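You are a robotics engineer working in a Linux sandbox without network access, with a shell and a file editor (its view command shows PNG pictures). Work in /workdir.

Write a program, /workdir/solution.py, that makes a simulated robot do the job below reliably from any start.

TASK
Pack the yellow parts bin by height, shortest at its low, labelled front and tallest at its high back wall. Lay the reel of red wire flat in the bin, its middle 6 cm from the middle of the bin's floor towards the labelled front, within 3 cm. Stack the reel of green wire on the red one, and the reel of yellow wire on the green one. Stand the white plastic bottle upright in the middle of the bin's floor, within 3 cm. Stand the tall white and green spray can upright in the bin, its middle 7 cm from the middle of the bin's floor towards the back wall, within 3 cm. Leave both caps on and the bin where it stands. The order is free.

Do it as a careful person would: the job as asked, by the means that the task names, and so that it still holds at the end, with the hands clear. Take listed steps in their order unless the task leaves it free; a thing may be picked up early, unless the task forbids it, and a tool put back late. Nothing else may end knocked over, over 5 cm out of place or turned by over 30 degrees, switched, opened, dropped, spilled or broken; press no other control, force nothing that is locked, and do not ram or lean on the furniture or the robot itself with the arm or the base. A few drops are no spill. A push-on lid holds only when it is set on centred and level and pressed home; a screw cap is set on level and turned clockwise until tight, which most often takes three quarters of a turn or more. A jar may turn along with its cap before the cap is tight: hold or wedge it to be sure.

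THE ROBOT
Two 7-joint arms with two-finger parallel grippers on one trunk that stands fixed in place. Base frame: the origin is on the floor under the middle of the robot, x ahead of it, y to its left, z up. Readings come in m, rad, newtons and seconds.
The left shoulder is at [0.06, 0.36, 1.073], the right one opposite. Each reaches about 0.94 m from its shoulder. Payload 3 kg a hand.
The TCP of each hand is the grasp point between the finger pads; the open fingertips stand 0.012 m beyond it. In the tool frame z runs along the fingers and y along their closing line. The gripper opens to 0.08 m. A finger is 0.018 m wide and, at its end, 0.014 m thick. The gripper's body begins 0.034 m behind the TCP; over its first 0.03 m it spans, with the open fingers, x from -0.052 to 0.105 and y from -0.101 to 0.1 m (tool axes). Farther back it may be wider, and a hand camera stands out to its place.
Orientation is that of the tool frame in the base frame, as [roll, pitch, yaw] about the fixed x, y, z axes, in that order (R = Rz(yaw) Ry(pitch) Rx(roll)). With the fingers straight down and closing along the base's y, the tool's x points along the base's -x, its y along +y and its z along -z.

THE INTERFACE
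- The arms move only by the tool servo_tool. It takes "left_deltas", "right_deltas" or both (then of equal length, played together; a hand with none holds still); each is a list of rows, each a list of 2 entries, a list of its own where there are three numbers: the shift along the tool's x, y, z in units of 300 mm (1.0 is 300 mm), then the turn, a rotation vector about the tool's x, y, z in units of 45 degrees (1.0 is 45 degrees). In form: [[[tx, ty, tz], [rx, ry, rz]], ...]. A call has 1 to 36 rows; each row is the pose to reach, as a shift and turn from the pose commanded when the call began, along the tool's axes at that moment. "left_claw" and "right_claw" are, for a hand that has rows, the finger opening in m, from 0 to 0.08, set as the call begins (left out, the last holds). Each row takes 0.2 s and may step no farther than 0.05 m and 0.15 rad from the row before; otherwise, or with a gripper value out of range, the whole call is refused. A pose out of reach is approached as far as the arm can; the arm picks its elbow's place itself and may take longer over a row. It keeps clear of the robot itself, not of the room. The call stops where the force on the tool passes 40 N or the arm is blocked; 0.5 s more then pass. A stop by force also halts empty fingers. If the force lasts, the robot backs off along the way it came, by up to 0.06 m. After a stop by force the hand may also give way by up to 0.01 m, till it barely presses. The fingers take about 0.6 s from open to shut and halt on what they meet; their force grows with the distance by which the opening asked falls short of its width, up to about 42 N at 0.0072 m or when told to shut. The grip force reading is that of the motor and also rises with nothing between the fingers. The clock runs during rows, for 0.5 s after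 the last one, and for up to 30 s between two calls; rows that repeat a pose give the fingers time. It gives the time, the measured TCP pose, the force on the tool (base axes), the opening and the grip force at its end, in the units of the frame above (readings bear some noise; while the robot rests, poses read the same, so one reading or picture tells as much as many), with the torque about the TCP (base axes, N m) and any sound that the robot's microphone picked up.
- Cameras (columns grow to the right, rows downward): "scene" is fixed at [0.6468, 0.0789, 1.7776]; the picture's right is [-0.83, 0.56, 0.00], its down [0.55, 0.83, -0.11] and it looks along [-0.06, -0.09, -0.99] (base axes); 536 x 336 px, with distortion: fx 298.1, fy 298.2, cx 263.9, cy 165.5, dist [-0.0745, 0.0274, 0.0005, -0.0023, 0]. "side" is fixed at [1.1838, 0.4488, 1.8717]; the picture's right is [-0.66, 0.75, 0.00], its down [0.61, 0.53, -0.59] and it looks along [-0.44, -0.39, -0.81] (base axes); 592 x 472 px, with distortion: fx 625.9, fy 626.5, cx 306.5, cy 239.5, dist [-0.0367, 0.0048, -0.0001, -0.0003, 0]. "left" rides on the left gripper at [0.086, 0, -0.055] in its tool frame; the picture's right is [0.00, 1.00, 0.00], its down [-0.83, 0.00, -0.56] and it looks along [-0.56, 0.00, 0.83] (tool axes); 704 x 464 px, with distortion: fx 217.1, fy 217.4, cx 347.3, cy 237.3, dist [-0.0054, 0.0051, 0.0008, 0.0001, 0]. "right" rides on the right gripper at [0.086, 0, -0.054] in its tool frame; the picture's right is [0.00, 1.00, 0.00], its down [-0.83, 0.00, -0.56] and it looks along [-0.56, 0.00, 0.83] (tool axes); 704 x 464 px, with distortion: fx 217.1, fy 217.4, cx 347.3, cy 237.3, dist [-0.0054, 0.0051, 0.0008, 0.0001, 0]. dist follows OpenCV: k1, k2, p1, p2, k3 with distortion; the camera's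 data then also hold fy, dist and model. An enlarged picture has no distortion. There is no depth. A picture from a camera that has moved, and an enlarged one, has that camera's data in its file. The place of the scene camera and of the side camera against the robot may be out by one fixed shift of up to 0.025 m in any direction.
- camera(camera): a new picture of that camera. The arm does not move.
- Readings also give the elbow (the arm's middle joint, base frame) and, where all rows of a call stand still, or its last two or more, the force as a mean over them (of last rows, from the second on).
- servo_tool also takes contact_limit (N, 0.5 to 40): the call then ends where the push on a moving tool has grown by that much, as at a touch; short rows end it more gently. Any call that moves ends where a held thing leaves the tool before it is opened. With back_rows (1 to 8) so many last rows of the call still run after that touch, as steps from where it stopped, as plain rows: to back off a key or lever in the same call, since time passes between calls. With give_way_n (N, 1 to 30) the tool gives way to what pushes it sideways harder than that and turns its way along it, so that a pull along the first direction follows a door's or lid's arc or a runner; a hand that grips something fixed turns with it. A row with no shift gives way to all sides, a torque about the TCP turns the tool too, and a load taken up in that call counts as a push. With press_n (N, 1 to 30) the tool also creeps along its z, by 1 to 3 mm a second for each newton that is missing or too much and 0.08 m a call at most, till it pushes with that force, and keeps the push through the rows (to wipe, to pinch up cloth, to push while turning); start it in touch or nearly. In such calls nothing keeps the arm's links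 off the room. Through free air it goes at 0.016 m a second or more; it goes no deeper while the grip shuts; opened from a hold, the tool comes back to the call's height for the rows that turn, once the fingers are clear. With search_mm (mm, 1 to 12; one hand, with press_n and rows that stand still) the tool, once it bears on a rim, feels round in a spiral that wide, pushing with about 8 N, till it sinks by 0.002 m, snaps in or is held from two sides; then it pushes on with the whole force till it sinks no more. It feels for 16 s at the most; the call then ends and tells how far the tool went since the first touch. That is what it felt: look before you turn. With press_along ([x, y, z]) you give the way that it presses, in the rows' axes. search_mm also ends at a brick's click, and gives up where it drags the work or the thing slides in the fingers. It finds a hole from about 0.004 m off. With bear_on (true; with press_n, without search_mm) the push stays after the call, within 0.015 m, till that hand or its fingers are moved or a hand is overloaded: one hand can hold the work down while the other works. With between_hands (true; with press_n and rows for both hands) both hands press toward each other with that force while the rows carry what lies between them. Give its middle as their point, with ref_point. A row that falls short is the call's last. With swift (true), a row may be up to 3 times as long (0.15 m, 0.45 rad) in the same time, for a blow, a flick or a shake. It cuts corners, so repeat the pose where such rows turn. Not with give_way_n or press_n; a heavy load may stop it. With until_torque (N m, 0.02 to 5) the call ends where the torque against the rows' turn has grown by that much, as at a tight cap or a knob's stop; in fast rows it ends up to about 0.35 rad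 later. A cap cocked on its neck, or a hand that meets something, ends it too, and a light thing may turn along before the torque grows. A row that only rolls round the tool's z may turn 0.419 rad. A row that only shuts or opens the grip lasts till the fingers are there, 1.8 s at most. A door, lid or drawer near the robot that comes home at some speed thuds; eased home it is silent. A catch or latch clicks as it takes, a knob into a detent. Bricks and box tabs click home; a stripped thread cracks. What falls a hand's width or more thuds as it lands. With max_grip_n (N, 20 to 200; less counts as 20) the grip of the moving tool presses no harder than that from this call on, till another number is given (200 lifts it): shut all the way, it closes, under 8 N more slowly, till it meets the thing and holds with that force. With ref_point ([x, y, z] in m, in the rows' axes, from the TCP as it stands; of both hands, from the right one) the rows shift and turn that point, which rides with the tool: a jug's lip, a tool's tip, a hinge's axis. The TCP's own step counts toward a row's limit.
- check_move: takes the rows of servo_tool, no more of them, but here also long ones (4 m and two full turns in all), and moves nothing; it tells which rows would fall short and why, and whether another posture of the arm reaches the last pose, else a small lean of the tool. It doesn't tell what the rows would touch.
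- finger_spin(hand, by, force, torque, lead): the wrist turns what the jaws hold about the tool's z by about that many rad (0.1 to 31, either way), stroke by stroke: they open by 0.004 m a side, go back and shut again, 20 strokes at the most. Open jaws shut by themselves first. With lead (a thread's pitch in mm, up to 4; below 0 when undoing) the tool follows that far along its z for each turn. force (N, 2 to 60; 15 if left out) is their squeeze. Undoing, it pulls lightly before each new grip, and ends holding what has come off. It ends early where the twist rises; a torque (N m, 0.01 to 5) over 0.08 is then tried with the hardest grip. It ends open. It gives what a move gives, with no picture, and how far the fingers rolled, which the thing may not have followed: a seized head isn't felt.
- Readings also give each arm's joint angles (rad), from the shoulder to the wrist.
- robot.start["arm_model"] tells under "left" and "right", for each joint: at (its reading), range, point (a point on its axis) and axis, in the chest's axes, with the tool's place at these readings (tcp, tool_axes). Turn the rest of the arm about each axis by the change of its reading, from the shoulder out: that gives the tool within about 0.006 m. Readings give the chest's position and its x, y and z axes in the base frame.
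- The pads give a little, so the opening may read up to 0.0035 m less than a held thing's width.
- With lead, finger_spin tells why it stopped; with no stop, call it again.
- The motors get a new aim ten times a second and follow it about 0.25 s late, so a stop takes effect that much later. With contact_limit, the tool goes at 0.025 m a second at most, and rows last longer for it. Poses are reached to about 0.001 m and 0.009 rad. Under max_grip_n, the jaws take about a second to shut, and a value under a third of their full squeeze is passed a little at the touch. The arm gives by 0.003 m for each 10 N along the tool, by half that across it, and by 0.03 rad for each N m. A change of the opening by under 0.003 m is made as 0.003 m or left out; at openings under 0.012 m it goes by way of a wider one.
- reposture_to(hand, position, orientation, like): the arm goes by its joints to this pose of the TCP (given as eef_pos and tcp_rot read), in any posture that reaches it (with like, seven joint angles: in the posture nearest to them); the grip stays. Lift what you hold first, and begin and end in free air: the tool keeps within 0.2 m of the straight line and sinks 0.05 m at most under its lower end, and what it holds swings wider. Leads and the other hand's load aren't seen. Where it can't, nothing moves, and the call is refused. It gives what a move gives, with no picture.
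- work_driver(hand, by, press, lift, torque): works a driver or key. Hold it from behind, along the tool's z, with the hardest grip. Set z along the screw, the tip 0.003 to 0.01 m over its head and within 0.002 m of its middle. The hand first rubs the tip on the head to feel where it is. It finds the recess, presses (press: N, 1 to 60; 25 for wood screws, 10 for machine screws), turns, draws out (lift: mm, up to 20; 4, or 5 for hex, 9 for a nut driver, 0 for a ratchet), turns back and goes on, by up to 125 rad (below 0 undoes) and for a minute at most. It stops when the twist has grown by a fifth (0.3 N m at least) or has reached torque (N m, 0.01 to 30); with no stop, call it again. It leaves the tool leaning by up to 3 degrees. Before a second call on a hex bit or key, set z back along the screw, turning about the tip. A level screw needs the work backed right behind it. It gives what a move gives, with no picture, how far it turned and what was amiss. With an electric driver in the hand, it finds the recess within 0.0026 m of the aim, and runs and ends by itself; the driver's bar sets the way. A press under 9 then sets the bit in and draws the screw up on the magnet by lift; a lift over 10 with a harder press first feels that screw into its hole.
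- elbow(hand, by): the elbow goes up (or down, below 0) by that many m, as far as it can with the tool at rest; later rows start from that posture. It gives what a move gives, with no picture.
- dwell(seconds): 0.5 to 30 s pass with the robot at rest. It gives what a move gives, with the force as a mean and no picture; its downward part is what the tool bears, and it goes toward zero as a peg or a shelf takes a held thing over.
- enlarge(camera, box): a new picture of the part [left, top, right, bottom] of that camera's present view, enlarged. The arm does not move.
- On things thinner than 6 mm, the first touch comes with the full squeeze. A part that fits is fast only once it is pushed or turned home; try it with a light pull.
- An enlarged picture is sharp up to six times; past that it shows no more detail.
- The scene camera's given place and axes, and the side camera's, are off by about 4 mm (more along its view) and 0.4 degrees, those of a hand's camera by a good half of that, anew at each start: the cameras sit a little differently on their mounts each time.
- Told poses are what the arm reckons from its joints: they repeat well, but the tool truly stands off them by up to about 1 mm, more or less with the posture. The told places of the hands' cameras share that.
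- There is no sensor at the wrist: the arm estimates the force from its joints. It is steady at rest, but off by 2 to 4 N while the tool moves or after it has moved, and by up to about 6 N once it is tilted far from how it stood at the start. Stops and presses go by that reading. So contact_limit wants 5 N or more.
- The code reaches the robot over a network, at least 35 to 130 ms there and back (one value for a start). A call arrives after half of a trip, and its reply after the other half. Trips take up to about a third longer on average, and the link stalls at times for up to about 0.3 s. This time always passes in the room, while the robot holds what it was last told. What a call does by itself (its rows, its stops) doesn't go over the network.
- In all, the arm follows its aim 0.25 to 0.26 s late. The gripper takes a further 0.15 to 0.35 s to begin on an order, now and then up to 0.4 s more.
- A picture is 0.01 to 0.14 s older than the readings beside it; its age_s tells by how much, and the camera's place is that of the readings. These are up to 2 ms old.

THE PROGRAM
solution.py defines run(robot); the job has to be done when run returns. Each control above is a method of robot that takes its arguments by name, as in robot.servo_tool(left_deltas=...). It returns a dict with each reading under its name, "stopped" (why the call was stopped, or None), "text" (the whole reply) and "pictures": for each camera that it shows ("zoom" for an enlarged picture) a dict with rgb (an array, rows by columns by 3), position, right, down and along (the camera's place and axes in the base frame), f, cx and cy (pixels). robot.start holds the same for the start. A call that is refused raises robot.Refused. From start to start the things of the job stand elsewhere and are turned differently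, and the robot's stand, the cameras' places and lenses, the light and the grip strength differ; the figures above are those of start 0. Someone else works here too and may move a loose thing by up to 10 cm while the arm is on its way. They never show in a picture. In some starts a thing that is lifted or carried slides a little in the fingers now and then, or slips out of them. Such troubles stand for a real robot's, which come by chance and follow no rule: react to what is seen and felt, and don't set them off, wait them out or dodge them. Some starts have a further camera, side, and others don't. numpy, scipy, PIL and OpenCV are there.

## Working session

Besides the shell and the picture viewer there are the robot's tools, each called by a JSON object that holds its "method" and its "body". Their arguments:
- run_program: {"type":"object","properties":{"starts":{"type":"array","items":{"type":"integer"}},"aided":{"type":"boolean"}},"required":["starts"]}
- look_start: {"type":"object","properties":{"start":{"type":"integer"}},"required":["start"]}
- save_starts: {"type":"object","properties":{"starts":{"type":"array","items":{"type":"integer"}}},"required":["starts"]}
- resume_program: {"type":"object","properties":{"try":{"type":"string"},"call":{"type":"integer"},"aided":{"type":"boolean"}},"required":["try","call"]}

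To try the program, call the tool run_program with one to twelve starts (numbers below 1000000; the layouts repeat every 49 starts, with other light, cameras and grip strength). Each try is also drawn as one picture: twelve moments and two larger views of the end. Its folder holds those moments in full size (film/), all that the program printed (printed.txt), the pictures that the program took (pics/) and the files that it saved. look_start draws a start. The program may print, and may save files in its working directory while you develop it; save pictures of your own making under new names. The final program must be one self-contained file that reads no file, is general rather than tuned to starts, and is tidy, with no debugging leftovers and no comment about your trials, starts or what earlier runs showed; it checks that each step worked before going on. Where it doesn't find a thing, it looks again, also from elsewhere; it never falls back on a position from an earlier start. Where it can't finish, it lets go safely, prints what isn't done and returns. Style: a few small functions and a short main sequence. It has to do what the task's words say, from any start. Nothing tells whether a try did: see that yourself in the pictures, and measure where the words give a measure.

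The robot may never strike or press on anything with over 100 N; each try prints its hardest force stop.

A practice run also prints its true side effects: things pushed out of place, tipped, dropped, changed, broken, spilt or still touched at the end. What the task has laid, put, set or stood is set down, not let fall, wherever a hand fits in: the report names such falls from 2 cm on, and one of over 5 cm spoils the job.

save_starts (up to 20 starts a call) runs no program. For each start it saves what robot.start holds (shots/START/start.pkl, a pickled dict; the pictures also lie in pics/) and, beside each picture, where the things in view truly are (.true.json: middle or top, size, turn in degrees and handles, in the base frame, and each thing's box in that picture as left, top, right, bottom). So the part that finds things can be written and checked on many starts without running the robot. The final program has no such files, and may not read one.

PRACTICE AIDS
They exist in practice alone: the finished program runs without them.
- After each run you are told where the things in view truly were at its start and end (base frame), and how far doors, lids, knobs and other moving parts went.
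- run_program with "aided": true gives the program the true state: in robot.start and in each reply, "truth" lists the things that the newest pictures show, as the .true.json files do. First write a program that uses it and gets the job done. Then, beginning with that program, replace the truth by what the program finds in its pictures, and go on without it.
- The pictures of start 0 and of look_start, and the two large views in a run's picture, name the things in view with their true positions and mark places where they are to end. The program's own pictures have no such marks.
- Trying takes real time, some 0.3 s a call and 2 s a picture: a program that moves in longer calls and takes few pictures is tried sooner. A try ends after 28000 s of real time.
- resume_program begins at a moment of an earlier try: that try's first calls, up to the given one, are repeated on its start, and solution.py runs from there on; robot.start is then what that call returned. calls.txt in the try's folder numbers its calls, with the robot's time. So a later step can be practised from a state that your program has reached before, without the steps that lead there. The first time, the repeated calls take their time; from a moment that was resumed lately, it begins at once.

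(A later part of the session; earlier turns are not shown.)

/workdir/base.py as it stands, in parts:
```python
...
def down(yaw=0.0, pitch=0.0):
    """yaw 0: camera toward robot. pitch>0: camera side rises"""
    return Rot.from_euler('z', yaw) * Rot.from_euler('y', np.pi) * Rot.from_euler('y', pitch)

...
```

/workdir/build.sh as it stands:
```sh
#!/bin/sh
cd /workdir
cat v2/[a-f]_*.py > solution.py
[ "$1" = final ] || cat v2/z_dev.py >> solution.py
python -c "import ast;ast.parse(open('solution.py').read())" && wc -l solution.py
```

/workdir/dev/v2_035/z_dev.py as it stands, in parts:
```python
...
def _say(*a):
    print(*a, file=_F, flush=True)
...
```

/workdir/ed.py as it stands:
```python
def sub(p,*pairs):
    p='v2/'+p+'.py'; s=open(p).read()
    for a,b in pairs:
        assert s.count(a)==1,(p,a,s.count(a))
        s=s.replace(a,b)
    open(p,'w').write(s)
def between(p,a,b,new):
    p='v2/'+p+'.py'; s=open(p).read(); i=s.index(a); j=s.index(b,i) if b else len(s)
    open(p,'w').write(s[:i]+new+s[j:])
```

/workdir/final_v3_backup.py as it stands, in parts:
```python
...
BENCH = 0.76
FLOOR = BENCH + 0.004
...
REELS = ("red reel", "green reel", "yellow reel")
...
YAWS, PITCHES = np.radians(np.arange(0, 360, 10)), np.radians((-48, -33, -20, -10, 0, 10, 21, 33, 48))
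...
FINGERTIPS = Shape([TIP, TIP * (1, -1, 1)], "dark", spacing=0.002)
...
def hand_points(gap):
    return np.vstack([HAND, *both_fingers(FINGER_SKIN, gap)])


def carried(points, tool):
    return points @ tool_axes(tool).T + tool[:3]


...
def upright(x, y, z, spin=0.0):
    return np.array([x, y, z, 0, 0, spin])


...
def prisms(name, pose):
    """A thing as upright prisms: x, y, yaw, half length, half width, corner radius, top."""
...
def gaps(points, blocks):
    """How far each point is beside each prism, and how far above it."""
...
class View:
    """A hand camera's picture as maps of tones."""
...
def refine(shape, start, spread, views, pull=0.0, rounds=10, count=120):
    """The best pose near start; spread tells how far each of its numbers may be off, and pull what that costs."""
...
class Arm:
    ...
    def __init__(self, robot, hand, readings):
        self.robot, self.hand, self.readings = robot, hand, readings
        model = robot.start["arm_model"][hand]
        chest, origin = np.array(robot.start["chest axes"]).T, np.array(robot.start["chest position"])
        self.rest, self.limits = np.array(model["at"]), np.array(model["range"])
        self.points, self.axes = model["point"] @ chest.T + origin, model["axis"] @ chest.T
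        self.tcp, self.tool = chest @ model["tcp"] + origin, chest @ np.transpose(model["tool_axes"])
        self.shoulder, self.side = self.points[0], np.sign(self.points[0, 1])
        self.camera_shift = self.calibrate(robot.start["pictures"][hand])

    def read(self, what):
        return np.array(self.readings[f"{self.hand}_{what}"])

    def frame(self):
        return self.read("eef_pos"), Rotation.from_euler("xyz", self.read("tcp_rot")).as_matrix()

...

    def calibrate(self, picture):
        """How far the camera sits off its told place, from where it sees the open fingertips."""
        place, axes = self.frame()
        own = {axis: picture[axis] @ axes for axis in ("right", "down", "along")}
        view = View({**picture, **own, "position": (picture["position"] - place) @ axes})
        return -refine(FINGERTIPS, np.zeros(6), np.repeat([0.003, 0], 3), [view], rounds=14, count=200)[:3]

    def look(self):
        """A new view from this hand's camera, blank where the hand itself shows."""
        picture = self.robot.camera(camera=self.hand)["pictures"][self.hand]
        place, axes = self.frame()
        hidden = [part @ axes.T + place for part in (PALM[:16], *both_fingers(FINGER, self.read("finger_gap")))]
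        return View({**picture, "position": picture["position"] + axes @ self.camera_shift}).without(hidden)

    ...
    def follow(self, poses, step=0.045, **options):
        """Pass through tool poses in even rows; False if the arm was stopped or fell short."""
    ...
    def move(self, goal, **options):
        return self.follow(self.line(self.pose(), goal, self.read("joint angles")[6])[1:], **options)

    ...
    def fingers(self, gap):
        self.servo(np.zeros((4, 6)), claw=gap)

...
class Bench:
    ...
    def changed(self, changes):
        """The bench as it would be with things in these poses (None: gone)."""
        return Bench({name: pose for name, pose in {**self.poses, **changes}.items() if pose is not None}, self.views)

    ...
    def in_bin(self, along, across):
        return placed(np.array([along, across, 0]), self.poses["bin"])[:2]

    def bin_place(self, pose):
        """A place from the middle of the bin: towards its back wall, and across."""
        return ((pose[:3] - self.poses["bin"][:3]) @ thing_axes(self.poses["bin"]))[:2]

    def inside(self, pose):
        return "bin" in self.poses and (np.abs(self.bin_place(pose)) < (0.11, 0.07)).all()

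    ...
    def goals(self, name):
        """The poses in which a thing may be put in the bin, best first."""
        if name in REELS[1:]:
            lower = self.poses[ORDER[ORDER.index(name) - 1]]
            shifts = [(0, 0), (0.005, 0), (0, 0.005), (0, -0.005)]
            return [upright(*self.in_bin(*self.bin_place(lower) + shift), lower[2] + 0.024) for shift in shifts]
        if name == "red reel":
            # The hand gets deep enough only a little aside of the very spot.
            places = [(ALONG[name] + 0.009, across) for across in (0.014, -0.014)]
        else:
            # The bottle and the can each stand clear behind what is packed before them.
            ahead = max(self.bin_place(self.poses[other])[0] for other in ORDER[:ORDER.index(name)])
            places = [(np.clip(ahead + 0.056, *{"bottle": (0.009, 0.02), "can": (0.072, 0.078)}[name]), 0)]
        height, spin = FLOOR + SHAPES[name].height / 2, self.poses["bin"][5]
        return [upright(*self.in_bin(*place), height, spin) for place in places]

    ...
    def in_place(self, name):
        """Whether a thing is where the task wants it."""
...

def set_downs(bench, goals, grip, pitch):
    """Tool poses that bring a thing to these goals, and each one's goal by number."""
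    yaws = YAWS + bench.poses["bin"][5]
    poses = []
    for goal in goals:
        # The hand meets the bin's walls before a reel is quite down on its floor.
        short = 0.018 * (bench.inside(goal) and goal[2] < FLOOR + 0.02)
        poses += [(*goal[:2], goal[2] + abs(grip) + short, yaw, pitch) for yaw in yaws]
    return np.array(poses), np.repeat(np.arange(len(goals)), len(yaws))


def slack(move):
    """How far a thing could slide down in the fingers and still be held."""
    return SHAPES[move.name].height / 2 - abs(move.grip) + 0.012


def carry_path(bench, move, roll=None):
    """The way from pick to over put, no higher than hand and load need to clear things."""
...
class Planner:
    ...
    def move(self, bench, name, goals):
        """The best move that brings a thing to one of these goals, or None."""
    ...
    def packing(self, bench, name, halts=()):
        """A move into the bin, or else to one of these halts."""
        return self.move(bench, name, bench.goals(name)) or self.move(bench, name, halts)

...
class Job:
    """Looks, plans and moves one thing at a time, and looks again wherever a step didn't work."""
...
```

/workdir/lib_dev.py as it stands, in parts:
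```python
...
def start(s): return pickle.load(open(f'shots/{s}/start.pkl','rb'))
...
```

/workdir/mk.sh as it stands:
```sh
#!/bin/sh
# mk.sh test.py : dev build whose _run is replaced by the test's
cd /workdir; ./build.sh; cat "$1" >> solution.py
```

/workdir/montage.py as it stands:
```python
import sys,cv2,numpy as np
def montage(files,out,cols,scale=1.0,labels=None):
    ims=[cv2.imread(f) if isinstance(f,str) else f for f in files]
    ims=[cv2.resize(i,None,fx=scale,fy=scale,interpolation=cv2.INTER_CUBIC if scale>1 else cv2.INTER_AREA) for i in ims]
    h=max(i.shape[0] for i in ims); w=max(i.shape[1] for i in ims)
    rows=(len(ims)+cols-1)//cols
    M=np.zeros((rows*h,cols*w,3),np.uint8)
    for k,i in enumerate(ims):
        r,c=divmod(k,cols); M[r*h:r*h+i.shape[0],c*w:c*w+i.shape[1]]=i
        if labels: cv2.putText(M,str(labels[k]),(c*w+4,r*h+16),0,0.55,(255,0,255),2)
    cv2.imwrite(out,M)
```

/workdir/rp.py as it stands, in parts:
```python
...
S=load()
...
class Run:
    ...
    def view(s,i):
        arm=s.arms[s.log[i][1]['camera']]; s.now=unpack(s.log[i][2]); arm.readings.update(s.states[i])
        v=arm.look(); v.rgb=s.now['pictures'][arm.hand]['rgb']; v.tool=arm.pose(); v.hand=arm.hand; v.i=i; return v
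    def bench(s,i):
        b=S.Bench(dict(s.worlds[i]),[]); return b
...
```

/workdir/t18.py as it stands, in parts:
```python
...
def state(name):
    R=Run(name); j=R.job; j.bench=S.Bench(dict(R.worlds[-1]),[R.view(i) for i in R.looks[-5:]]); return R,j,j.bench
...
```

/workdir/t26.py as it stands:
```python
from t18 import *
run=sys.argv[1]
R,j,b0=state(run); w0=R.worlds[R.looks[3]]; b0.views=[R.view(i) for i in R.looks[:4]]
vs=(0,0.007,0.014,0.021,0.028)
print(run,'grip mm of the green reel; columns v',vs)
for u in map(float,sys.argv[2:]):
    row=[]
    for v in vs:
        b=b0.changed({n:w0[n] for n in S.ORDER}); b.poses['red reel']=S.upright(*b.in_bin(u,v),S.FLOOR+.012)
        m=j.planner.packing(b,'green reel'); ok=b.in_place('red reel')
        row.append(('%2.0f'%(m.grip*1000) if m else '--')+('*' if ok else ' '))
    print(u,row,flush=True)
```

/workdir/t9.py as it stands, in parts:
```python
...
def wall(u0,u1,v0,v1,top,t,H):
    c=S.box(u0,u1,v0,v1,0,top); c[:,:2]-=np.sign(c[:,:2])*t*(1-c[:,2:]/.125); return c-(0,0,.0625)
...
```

```bash
cd /workdir; for d in runs/0[12][0-9]_* runs/03[0-9]_*; do [ -f $d/trace.txt ] || continue; if grep -qiE "left the|slip|thud|no longer" $d/trace.txt; then echo "== $d: $(tail -1 $d/printed.txt | cut -c1-80) $(grep -c ASTRAY $d/trace.txt)"; grep -iE -A1 "left the|slip|thud|no longer" $d/trace.txt | cut -c1-130 | head -3;  awk '/PLAN/{p=$0} /left the|slip|thud|no longer/{f=1; print substr(p,1,120)} f&&/SURVEY/{print substr($0,1,200); exit}' $d/trace.txt; fi; done 2>&1 | head -150; ls -d runs/0[12][0-9]_* runs/03[0-9]_* | sed 's/.*start//' | sort -u | wc -l
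```

```text
== runs/010_start52: Not done: bottle, can 0
    32 t80 r rows16 [0.694, -0.269, 0.889] gap 0.0000 stopped in row 6 (right hand): the held thing left the tool; the commanded p
DONE red reel False red -2,-97 true [0.702, -0.311, 0.772, 0.0, 210.0]
--
PLAN red reel 1s -> ('red reel', 'right', [0.699, -0.41, 0.785, 2.443, 0.367], [0.68, 0.053, 0.807, 2.355, 0.37])
SURVEY 9s missing [] doubted (('red reel',),): red -0,0 | gre -1,-0 | yel -2,1 | bot 2,1 a-1 | can 1,2 | bin 2,0 a-1
== runs/011_start60: The bin is packed. 0
    60 t154 r rows9 [0.757, -0.029, 1.013] gap 0.0000 stopped in row 5 (right hand): the held thing left the tool; the commanded p
    61 t156 r rows4 [0.757, -0.029, 1.013] gap 0.0390  
--
PLAN 1s -> ('bottle', 'right', 0.0495, [0.778, -0.102, 0.868, 3.142, 0.175], [0.719, 0.097, 0.872, 3.132, 0.17])
SURVEY 47s missing [] doubted (('bottle',),): red -0,-2 | gre -2,-2 | yel -1,1 | bot -1,-3 a2 | can -2,-3 | bin 0,-3 a-1
== runs/011_start62: The bin is packed. 0
    44 t120 l rows10 [0.694, 0.206, 0.886] gap 0.0000 stopped in row 5 (left hand): the held thing left the tool; the commanded po
    45 t122 l rows4 [0.695, 0.206, 0.886] gap 0.0620  
PLAN 1s -> ('yellow reel', 'left', 0.007, [0.673, 0.268, 0.779, 3.142, 0.367], [0.735, 0.069, 0.831, 9.331, 0.37])
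SURVEY 10s missing [] doubted (('yellow reel',),): red 1,-0 | gre 2,1 | yel -0,-2 | bot 1,-2 a3 | can 1,-1 | bin -0,-1 a1
== runs/011_start64: The bin is packed. 0
    59 t154 r rows16 [0.79, -0.296, 0.977] gap 0.0000 stopped in row 4 (right hand): the held thing left the tool; the commanded p
    60 t156 r rows4 [0.791, -0.296, 0.977] gap 0.0391  
PLAN 1s -> ('bottle', 'right', 0.0495, [0.807, -0.371, 0.868, 3.142, 0.0], [0.72, 0.051, 0.872, 2.628, 0.0])
SURVEY 46s missing [] doubted (('bottle',),): red -2,1 | gre -2,-1 | yel 1,0 | bot -0,-0 a-0 | can 1,1 | bin 1,1 a1
== runs/011_start65: Not done: yellow reel, bottle, can 0
    45 t122 l rows21 [0.67, 0.237, 0.893] gap 0.0000 stopped in row 5 (left hand): the held thing left the tool; the commanded pos
    46 t124 l rows4 [0.67, 0.237, 0.893] gap 0.0617  
PLAN 1s -> ('yellow reel', 'left', 0.007, [0.669, 0.272, 0.779, 5.061, 0.175], [0.666, 0.084, 0.831, 1.404, 0.17])
SURVEY 9s missing [] doubted (('yellow reel',),): red 0,-1 | gre -2,-0 | yel -0,-0 | bot 3,-0 a1 | can 3,-1 | bin 4,-1 a0
== runs/011_start66: Not done: bottle, can 0
    60 t159 r rows10 [0.666, -0.181, 0.993] gap 0.0000 stopped in row 4 (right hand): the held thing left the tool; the commanded 
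    61 t161 r rows4 [0.666, -0.181, 0.993] gap 0.0390  
PLAN 1s -> ('bottle', 'right', 0.0495, [0.675, -0.236, 0.868, 2.793, 0.0], [0.65, 0.009, 0.872, 3.143, 0.0])
SURVEY 48s missing [] doubted (('bottle',),): red 0,0 | gre -1,-1 | yel -4,3 | bot 2,0,3 a9 tilt 93/90.0 | can 3,-3 | bin 1,-0 a0
== runs/011_start67: Not done: red reel, green reel, yellow reel, bottle, can 0
    18 t59 r rows20 [0.709, -0.015, 0.895] gap 0.0425 stopped in row 4 (right hand): the held thing left the tool; the commanded p
    19 t61 r rows4 [0.709, -0.015, 0.895] gap 0.0625  
PLAN 2s -> ('red reel', 'right', 0.013, [0.718, -0.33, 0.785, 2.618, 0.175], [0.709, -0.015, 0.807, 1.576, 0.17])
SURVEY 9s missing [] doubted (('red reel',),): red -0,0 tilt 180/0.0 | gre -2,-2 | yel -3,-1 | bot 3,-1 a-9 | can 4,-0 | bin -0,-1 a0
== runs/014_start66: The bin is packed. 0
    86 t234 r rows18 [0.674, -0.416, 0.96] gap 0.0000 stopped in row 4 (right hand): the held thing left the tool; the commanded p
    87 t236 r rows4 [0.674, -0.416, 0.96] gap 0.0610  
--
PLAN 1s -> ('can', 'right', 0.0755, [0.67, -0.517, 0.927, 0.873, 0.0], [0.69, 0.058, 0.931, 1.747, 0.0])
SURVEY 19s missing [] doubted (('can',),): red 0,0 | gre -1,-1 | yel -4,3 | bot 5,-0 a7 | can 3,-4 | bin 1,-0 a0
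== runs/014_start70: Not done: can 0
    65 t171 r rows13 [0.774, -0.215, 0.96] gap 0.0000 stopped in row 4 (right hand): the held thing left the tool; the commanded p
    66 t173 r rows4 [0.774, -0.215, 0.96] gap 0.0608  
PLAN 1s -> ('can', 'right', 0.0755, [0.766, -0.335, 0.927, 0.175, -0.349], [0.783, 0.049, 0.931, 6.976, -0.35])
SURVEY 22s missing [] doubted (('can',),): red -1,-1 | gre -2,-0 | yel 2,-1 | bot 2,0 a1 | can 1,-25,-21 tilt 72/90.0 | bin 1,-0 a-0
== runs/014_start71: The bin is packed. 0
    69 t181 r rows15 [0.782, -0.08, 0.992] gap 0.0000 stopped in row 4 (right hand): the held thing left the tool; the commanded p
    70 t183 r rows4 [0.782, -0.08, 0.992] gap 0.0390  
PLAN 1s -> ('bottle', 'right', 0.0495, [0.785, -0.089, 0.868, 1.745, -0.175], [0.769, 0.05, 0.872, 0.178, -0.17])
SURVEY 46s missing [] doubted (('bottle',),): red -1,1 | gre -4,-2 | yel -1,-2 | bot 1,0 a1 | can -1,0 | bin -0,-0 a0
== runs/014_start72: The bin is packed. 0
    68 t171 r rows9 [0.704, -0.056, 1.023] gap 0.0000 stopped in row 5 (right hand): the held thing left the tool; the commanded p
    69 t173 r rows4 [0.704, -0.056, 1.023] gap 0.0391  
PLAN 1s -> ('bottle', 'right', 0.0495, [0.694, -0.076, 0.868, 1.047, -0.349], [0.771, 0.049, 0.872, 7.502, -0.35])
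SURVEY 47s missing [] doubted (('bottle',),): red -1,-1 | gre -2,-0 | yel -2,3 | bot 5,-3 a7 tilt 90/90.0 | can 6,-0 | bin 2,-1 a-0
== runs/014_start75: The bin is packed. 0
    16 t53 r rows14 [0.648, -0.165, 0.866] gap 0.0000 stopped in row 6 (right hand): the held thing left the tool; the commanded p
    17 t55 r rows4 [0.648, -0.165, 0.866] gap 0.0623  
--
PLAN 2s -> ('red reel', 'right', 0.013, [0.64, -0.319, 0.785, 0.0, 0.367], [0.66, 0.064, 0.807, 4.885, 0.37])
SURVEY 10s missing [] doubted (('red reel',),): red -1,0 | gre -2,-1 | yel -3,-0 | bot 1,-0 a2 | can 2,-0 | bin 1,0 a-0
== runs/015_start66: The bin is packed. 0
    70 t202 r rows22 [0.674, -0.4, 0.963] gap 0.0000 stopped in row 8 (right hand): the held thing left the tool; the commanded po
    71 t204 r rows4 [0.674, -0.4, 0.963] gap 0.0610  
PLAN 1s -> ('can', 'right', 0.0755, [0.67, -0.517, 0.927, 5.411, 0.0], [0.69, 0.058, 0.931, 6.285, 0.0])
SURVEY 26s missing [] doubted (('can',),): red 0,-0 | gre -0,-1 | yel -4,2 | bot 4,0 a-0 | can 3,-3 | bin 1,-0 a0
== runs/015_start70: The bin is packed. 0
    60 t174 l rows17 [0.672, 0.204, 0.854] gap 0.0000 stopped in row 5 (left hand): the held thing left the tool; the commanded po
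    61 t176 l rows4 [0.672, 0.204, 0.854] gap 0.0620  
PLAN 2s -> ('yellow reel', 'left', 0.007, [0.668, 0.22, 0.779, 1.92, 0.367], [0.662, 0.035, 0.831, 7.847, 0.37])
SURVEY 13s missing [] doubted (('yellow reel',),): red -1,-0 | gre -1,0 | yel -3,-1 | bot 0,0 a-5 | can 0,-0 | bin 1,-0 a-0
== runs/015_start76: The bin is packed. 0
    28 t91 r rows16 [0.631, -0.123, 0.859] gap 0.0155 stopped in row 5 (right hand): the held thing left the tool; the commanded p
    29 t93 r rows4 [0.631, -0.124, 0.859] gap 0.0617  
--
PLAN 3s -> ('green reel', 'right', 0.007, [0.621, -0.151, 0.779, 2.094, 0.367], [0.666, 0.033, 0.807, 1.577, 0.37])
SURVEY 13s missing [] doubted (('green reel',),): red -1,-3 | gre -1,-1 | yel -3,1 | bot -0,-1 a-1 | can -0,-0 | bin 2,-1 a0
== runs/015_start81: The bin is packed. 0
    16 t59 r rows22 [0.648, -0.164, 0.855] gap 0.0000 stopped in row 10 (right hand): the held thing left the tool; the commanded 
    17 t61 r rows4 [0.648, -0.164, 0.855] gap 0.0619  
--
PLAN 3s -> ('red reel', 'right', 0.013, [0.635, -0.298, 0.785, 4.189, 0.367], [0.659, 0.016, 0.807, 4.877, 0.37])
SURVEY 13s missing [] doubted (('red reel',),): red -2,2 tilt 0/180.0 | gre -2,-3 | yel -4,2 | bot -2,2 a2 | can -2,1 | bin -0,1 a-1
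== runs/015_start82: The bin is packed. 0
    17 t64 l rows22 [0.663, 0.074, 0.932] gap 0.0003 stopped in row 19 (left hand): the held thing left the tool; the commanded po
    18 t66 l rows4 [0.663, 0.074, 0.932] gap 0.0620  
PLAN 3s -> ('red reel', 'left', 0.013, [0.658, -0.193, 0.785, 3.142, 0.367], [0.664, 0.149, 0.807, 10.581, 0.37])
SURVEY 13s missing [] doubted (('red reel',),): red 1,-1 | gre -2,-3 | yel -1,0 | bot 2,-1 a-1 | can 2,-1 | bin 2,-1 a0
== runs/015_start83: The bin is packed. 0
    17 t59 r rows22 [0.665, -0.272, 0.835] gap 0.0215 stopped in row 4 (right hand): the held thing left the tool; the commanded p
    18 t61 r rows4 [0.665, -0.272, 0.835] gap 0.0617  
PLAN 2s -> ('red reel', 'right', 0.013, [0.662, -0.308, 0.785, 1.571, 0.367], [0.66, 0.036, 0.807, 1.403, 0.37])
SURVEY 13s missing [] doubted (('red reel',),): red -1,-1 | gre -3,-3 | yel -3,-0 | bot 2,-1 a1 | can 3,-1 | bin 1,-0 a0
== runs/016_start101: Not done: can 0
    101 t265 r rows16 [0.808, 0.024, 1.051] gap 0.0000 stopped in row 7 (right hand): the held thing left the tool; the commanded 
    102 t267 r rows4 [0.808, 0.024, 1.051] gap 0.0612  
PLAN 1s -> ('can', 'right', 0.0755, [0.821, -0.012, 0.927, 0.349, -0.576], [0.738, 0.162, 0.931, 6.896, -0.58])
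SURVEY 21s missing [] doubted (('can',),): red -1,-0 | gre -1,-1 | yel -2,-2 | bot 5,0 a5 | can 36,43,-25 tilt 90/83.0 | bin 0,1 a-1
== runs/016_start105: The bin is packed. 0
    17 t58 r rows22 [0.665, -0.201, 0.881] gap 0.0096 stopped in row 8 (right hand): the held thing left the tool; the commanded p
    18 t60 r rows4 [0.665, -0.201, 0.882] gap 0.0620  
--
PLAN 2s -> ('red reel', 'right', 0.013, [0.661, -0.254, 0.785, 1.92, 0.175], [0.662, 0.085, 0.807, 1.58, 0.17])
SURVEY 10s missing [] doubted (('red reel',),): red -1,-1 | gre -2,-1 | yel -1,-1 | bot 1,-1 a2 | can 1,0 | bin 3,-1 a1
== runs/016_start84: The bin is packed. 0
    16 t56 r rows20 [0.594, -0.207, 0.831] gap 0.0425 stopped in row 4 (right hand): the held thing left the tool; the commanded p
    17 t58 r rows4 [0.594, -0.207, 0.831] gap 0.0626  
--
PLAN 3s -> ('red reel', 'right', 0.013, [0.588, -0.252, 0.785, 1.92, 0.367], [0.608, 0.038, 0.807, 1.397, 0.37])
SURVEY 9s missing [] doubted (('red reel',),): red -2,0 | gre -3,1 | yel -3,3 | bot 2,1 a1 | can 1,-1 | bin -1,2 a0
== runs/016_start98: The bin is packed. 0
    19 t64 r rows8 [0.66, 0.085, 0.828] gap 0.0163 stopped in row 1 (right hand): the held thing left the tool; the commanded pose
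    20 t66 r rows4 [0.66, 0.085, 0.828] gap 0.0621  
--
PLAN 3s -> ('red reel', 'right', 0.013, [0.655, -0.212, 0.785, 1.571, 0.175], [0.661, 0.085, 0.807, 7.862, 0.17])
SURVEY 9s missing [] doubted (('red reel',),): red -1,-1 | gre -3,-2 | yel -2,1 | bot 1,1 a3 | can 2,-1 | bin 2,-1 a0
== runs/016_start99: Not done: green reel, yellow reel, bottle, can 0
    47 t137 l rows19 [0.714, 0.034, 0.902] gap 0.0302 stopped in row 17 (left hand): the held thing left the tool; the commanded p
    48 t139 l rows4 [0.714, 0.034, 0.902] gap 0.0619  
PLAN 2s -> ('green reel', 'left', 0.007, [0.714, -0.144, 0.779, 3.491, 0.367], [0.714, 0.063, 0.807, 11.011, 0.37])
SURVEY 10s missing [] doubted (('green reel',),): red -3,-9 | gre 1,-2 tilt 0/180.0 | yel 1,-1 | bot 1,-1 a-1 | can 1,-1 | bin 0,1 a-0
== runs/017_start98: [ 6.59e-01 -2.02e-01  8.52e-01  0.00e+00  2.08e+02] 0
    1 t325 r rows22 [0.719, -0.216, 0.959] gap 0.0000 stopped in row 12 (right hand): the held thing left the tool; the commanded 
    2 t327 r rows4 [0.719, -0.217, 0.959] gap 0.0794  

== runs/018_start98: [0.696, -0.191, 0.801, 90.0, 94.0] 0
    2 t327 r rows22 [0.719, -0.224, 0.963] gap 0.0000 stopped in row 11 (right hand): the held thing left the tool; the commanded 
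    3 t329 r rows4 [0.719, -0.225, 0.962] gap 0.0796  

== runs/021_start110: The bin is packed. 0
    40 t117 l rows21 [0.669, 0.236, 0.841] gap 0.0000 stopped in row 9 (left hand): the held thing left the tool; the commanded po
    41 t119 l rows4 [0.669, 0.237, 0.841] gap 0.0614  
--
PLAN 1s -> ('yellow reel', 'left', 0.007, [0.673, 0.364, 0.779, 6.109, 0.0], [0.659, 0.065, 0.831, 4.896, 0.0])
SURVEY 9s missing [] doubted (('yellow reel',),): red -1,0 | gre -4,-1 | yel -0,-3 | bot 1,-0 a-1 | can 0,-0 | bin 1,-1 a0
== runs/021_start115: The bin is packed. 0
    16 t56 r rows20 [0.621, -0.044, 0.888] gap 0.0424 stopped in row 20 (right hand): the held thing left the tool; the commanded 
    17 t59 r rows4 [0.621, -0.044, 0.888] gap 0.0614  
PLAN 2s -> ('red reel', 'right', 0.013, [0.596, -0.328, 0.785, 1.222, 0.367], [0.622, -0.045, 0.807, 2.268, 0.37])
SURVEY 10s missing [] doubted (('red reel',),): red -0,-1 | gre -2,-1 | yel -3,-0 | bot 2,1 a0 | can 3,0 | bin 1,0 a-0
== runs/021_start116: The bin is packed. 0
    30 t85 r rows15 [0.703, -0.106, 0.931] gap 0.0000 stopped in row 10 (right hand): the held thing left the tool; the commanded 
    31 t87 r rows4 [0.703, -0.105, 0.931] gap 0.0616  
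PLAN 1s -> ('green reel', 'right', 0.007, [0.691, -0.17, 0.779, 1.571, 0.175], [0.712, -0.017, 0.807, 1.573, 0.17])
SURVEY 10s missing [] doubted (('green reel',),): red 0,-2 | gre -3,-1 | yel -3,1 | bot 2,-0 a-8 | can 1,-1 | bin -1,0 a0
== runs/021_start118: The bin is packed. 0
    29 t86 r rows18 [0.652, -0.119, 0.868] gap 0.0252 stopped in row 6 (right hand): the held thing left the tool; the commanded p
95
```

```bash
cd /workdir; cat ed.py; time OMP_NUM_THREADS=1 python t26.py 036_start203 -0.035 -0.05 -0.06 -0.064 -0.068 -0.072
```

```text
def sub(p,*pairs):
    p='v2/'+p+'.py'; s=open(p).read()
    for a,b in pairs:
        assert s.count(a)==1,(p,a,s.count(a))
        s=s.replace(a,b)
    open(p,'w').write(s)
def between(p,a,b,new):
    p='v2/'+p+'.py'; s=open(p).read(); i=s.index(a); j=s.index(b,i) if b else len(s)
    open(p,'w').write(s[:i]+new+s[j:])
036_start203 grip mm of the green reel; columns v (0, 0.007, 0.014, 0.021, 0.028)
-0.035 ['13*', ' 7*', ' 7*', ' 7 ', ' 7 ']
-0.05 ['13*', ' 7*', ' 7*', ' 7*', ' 7*']
-0.06 ['--*', '13*', '13*', ' 7*', ' 7*']
-0.064 ['--*', '--*', '--*', '--*', '--*']
-0.068 ['--*', '--*', '--*', '--*', '--*']
-0.072 ['--*', '--*', '--*', '--*', '-- ']
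real	2m4.018s
user	2m2.104s
sys	0m0.137s
```

```bash
cd /workdir; cat > t31.py <<'E'
from rp import *
binp=S.upright(0,0,S.BENCH+.0625,0); blocks=S.prisms('bin',binp); hand=S.hand_points(0.064)
def lowest(u,v,yaw,pitch):
    body=S.carried(hand,np.array([u,v,0,yaw,pitch])); beside,above=S.gaps(body,blocks)
    return max(-above[beside<0.002].min(initial=1)+0.001, S.FLOOR+.002-body[:,2].min())
for u in (-0.06,-0.045,-0.03,-0.015,0,0.01):
    row=[]
    for v in (0,0.014,0.022,0.03,0.037,0.043):
        z,y,p=min((lowest(u,v,np.radians(y),np.radians(p)),y,p) for y in (*range(60,121,5),*range(240,301,5)) for p in range(0,46,3))
        row.append(f'{z:.3f} y{y:3d} p{p:2d}')
    print(u,' | '.join(row),flush=True)
E
time OMP_NUM_THREADS=1 python t31.py
```

```text
-0.06 0.826 y 70 p12 | 0.825 y295 p15 | 0.824 y285 p30 | 0.824 y290 p30 | 0.824 y290 p36 | 0.824 y285 p27
-0.045 0.816 y 90 p12 | 0.803 y270 p21 | 0.800 y270 p15 | 0.798 y270 p15 | 0.798 y270 p15 | 0.797 y270 p12
-0.03 0.816 y 90 p12 | 0.803 y260 p21 | 0.800 y270 p15 | 0.798 y260 p15 | 0.798 y265 p15 | 0.797 y270 p12
-0.015 0.816 y 90 p12 | 0.803 y260 p21 | 0.799 y275 p24 | 0.795 y280 p27 | 0.793 y280 p30 | 0.793 y280 p24
0 0.816 y 90 p12 | 0.803 y260 p21 | 0.798 y270 p24 | 0.795 y270 p21 | 0.792 y270 p24 | 0.791 y260 p27
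0.01 0.839 y250 p15 | 0.820 y245 p18 | 0.814 y245 p24 | 0.802 y250 p27 | 0.811 y250 p33 | 0.840 y255 p27
real	0m11.212s
user	0m6.692s
sys	0m4.383s
```

```bash
cd /workdir; python - <<'E'
from ed import *
sub('c_arm',
('''        self.camera_shift = self.calibrate(robot.start["pictures"][hand])
''','''        self.camera_shift, self.tip_views = np.zeros(3), []
        self.calibrate(robot.start["pictures"][hand])
'''))
between('c_arm','    def calibrate(self','    def look(self','''    def calibrate(self, picture):
        """Find how far the camera sits off its told place, from the open fingertips before three backgrounds."""
        if len(self.tip_views) < 3 and self.read("finger_gap") > 0.079:
            place, axes = self.frame()
            own = {axis: picture[axis] @ axes for axis in ("right", "down", "along")}
            self.tip_views.append(View({**picture, **own, "position": (picture["position"] - place) @ axes}))
            spread = np.repeat([0.003, 0], 3)
            self.camera_shift = -refine(FINGERTIPS, np.zeros(6), spread, self.tip_views, rounds=14, count=200)[:3]

''')
sub('c_arm',
('''["pictures"][self.hand]
        place, axes = self.frame()
''','''["pictures"][self.hand]
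        self.calibrate(picture)
        place, axes = self.frame()
'''))
between('e_plan','def set_downs(','def slack(','''def release_height(bench, goal):
    """The height at which a thing is let go: the hand meets the bin's walls before some reels are quite down."""
    if not bench.inside(goal):
        return goal[2]
    # At the very front no finger fits in, and the fingertips stay above the wall.
    return max(goal[2], BENCH + 0.07 if bench.bin_place(goal)[0] < -0.06 else FLOOR + 0.03)


def set_downs(bench, goals, grip, pitch):
    """Tool poses that bring a thing to these goals, and each one's goal by number."""
    yaws = YAWS + bench.poses["bin"][5]
    points = [(*goal[:2], release_height(bench, goal) + abs(grip)) for goal in goals]
    poses = [(*point, yaw, pitch) for point in points for yaw in yaws]
    return np.array(poses), np.repeat(np.arange(len(goals)), len(yaws))


''')
E
cat > t32.py <<'E'
from t18 import *
run=sys.argv[1]
R,j,b0=state(run); w0=R.worlds[R.looks[3]]; b0.views=[R.view(i) for i in R.looks[:4]]
vs=(0,0.014,0.025)
print(run,'grip/put z of green, then yellow; columns v',vs)
for u in map(float,sys.argv[2:]):
    row=[]
    for v in vs:
        b=b0.changed({n:w0[n] for n in S.ORDER}); b.poses['red reel']=S.upright(*b.in_bin(u,v),S.FLOOR+.012)
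        s='*' if b.in_place('red reel') else ' '
        for n in S.REELS[1:]:
            m=j.planner.packing(b,n)
            if not m: s+=' --'; break
            s+=f' {m.grip*1000:.0f}/{m.put[2]:.3f}/p{np.degrees(m.put[4]):.0f}/u{b.bin_place(m.goal)[0]*1000:.0f}'; b.poses[n]=m.goal
        row.append(s)
    print(u,row,flush=True)
E
(OMP_NUM_THREADS=1 python t32.py 036_start203 -0.057 -0.0595 -0.062  > /tmp/a.txt &  OMP_NUM_THREADS=1 python t32.py 036_start203 -0.066 -0.074 -0.083 >/tmp/b.txt; wait); cat /tmp/a.txt /tmp/b.txt
```

```text
036_start203 grip/put z of green, then yellow; columns v (0, 0.014, 0.025)
-0.057 ['* --', '* 7/0.807/p21/u-52 7/0.831/p0/u-52', '* 7/0.807/p21/u-52 7/0.831/p0/u-52']
-0.0595 ['* --', '* 13/0.813/p21/u-54 7/0.831/p0/u-54', '* 7/0.807/p21/u-54 7/0.831/p0/u-54']
-0.062 ['* 7/0.837/p0/u-62 7/0.831/p0/u-57', '* 7/0.837/p0/u-62 7/0.831/p0/u-57', '* 7/0.837/p0/u-62 7/0.831/p0/u-57']
036_start203 grip/put z of green, then yellow; columns v (0, 0.014, 0.025)
-0.066 ['* 7/0.837/p0/u-61 7/0.831/p0/u-56', '* 7/0.837/p0/u-61 7/0.831/p0/u-56', '* 7/0.837/p0/u-61 7/0.831/p0/u-56']
-0.074 ['* 13/0.843/p0/u-74 13/0.843/p0/u-74', '* 13/0.843/p0/u-74 13/0.843/p0/u-74', '* 13/0.843/p0/u-74 13/0.843/p0/u-74']
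-0.083 ['* 13/0.843/p0/u-83 13/0.843/p0/u-83', '* 13/0.843/p0/u-83 13/0.843/p0/u-83', '  13/0.843/p0/u-83 13/0.843/p0/u-83']
```

```bash
cd /workdir; python - <<'E'
from ed import *
sub('d_world',('[(0, 0), (0.005, 0), (0, 0.005), (0, -0.005)]','[(0, 0), (0.005, 0), (0.005, 0.005), (0.005, -0.005)]'))
E
sed -i 's/^vs=.*/vs=(0,0.003,0.008,-0.02)/' t32.py
(OMP_NUM_THREADS=1 python t32.py 036_start203 -0.057 -0.0598  > /tmp/a.txt &  OMP_NUM_THREADS=1 python t32.py 036_start203 -0.035 -0.05 -0.0605 >/tmp/b.txt; wait); cat /tmp/a.txt /tmp/b.txt
cat > dev/r7.py <<'E'
_carry = Job.carry
_SPOTS = [(-0.076, 0.015), (-0.082, 0.0), (-0.067, 0.012), (-0.072, 0.022), (-0.062, 0.003)]
def _astray(self, move):
    if move.name != 'red reel' or getattr(self, 'astray', 0) or not self.bench.inside(move.goal):
        return _carry(self, move)
    self.astray, arm = 1, move.arm
    u, v = _SPOTS[int(self.bench.poses['green reel'][0] * 1e5) % 5]
    put = move.put.copy(); put[:2] = self.bench.in_bin(u, abs(v) * np.sign(self.bench.bin_place(move.goal)[1]))
    put[2] = 0.843
    if not arm.follow(carry_path(self.bench, move._replace(put=put), arm.read("joint angles")[6]), step=0.02):
        return False
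    arm.move(put, step=0.004, contact_limit=7)
    _say('ASTRAY', u, v); print('astray', u, v)
    arm.fingers(0.062)
    return False
Job.carry = _astray
E
./mk.sh dev/r7.py
```

```text
036_start203 grip/put z of green, then yellow; columns v (0, 0.003, 0.008, -0.02)
-0.057 ['* 13/0.813/p10/u-52 7/0.831/p0/u-52', '* 13/0.813/p10/u-52 7/0.831/p0/u-52', '* 7/0.807/p21/u-52 7/0.831/p0/u-52', '* 7/0.807/p10/u-52 7/0.831/p33/u-47']
-0.0598 ['* 13/0.813/p10/u-55 7/0.831/p0/u-55', '* 13/0.813/p10/u-55 7/0.831/p0/u-55', '* 13/0.813/p21/u-55 7/0.831/p0/u-55', '* 7/0.807/p21/u-55 7/0.831/p33/u-50']
036_start203 grip/put z of green, then yellow; columns v (0, 0.003, 0.008, -0.02)
-0.035 ['* 13/0.813/p10/u-30 7/0.831/p0/u-30', '* 13/0.813/p10/u-30 7/0.831/p0/u-30', '* 7/0.807/p21/u-30 7/0.831/p0/u-30', '  7/0.807/p21/u-35 7/0.831/p33/u-30']
-0.05 ['* 13/0.813/p10/u-45 7/0.831/p0/u-45', '* 13/0.813/p10/u-45 7/0.831/p0/u-45', '* 7/0.807/p21/u-45 7/0.831/p0/u-45', '* 7/0.807/p10/u-45 7/0.831/p33/u-40']
-0.0605 ['* 7/0.837/p0/u-60 7/0.831/p0/u-55', '* 7/0.837/p0/u-60 7/0.831/p0/u-55', '* 7/0.837/p0/u-60 7/0.831/p0/u-55', '* 7/0.837/p0/u-60 7/0.831/p33/u-55']
1084 solution.py
```

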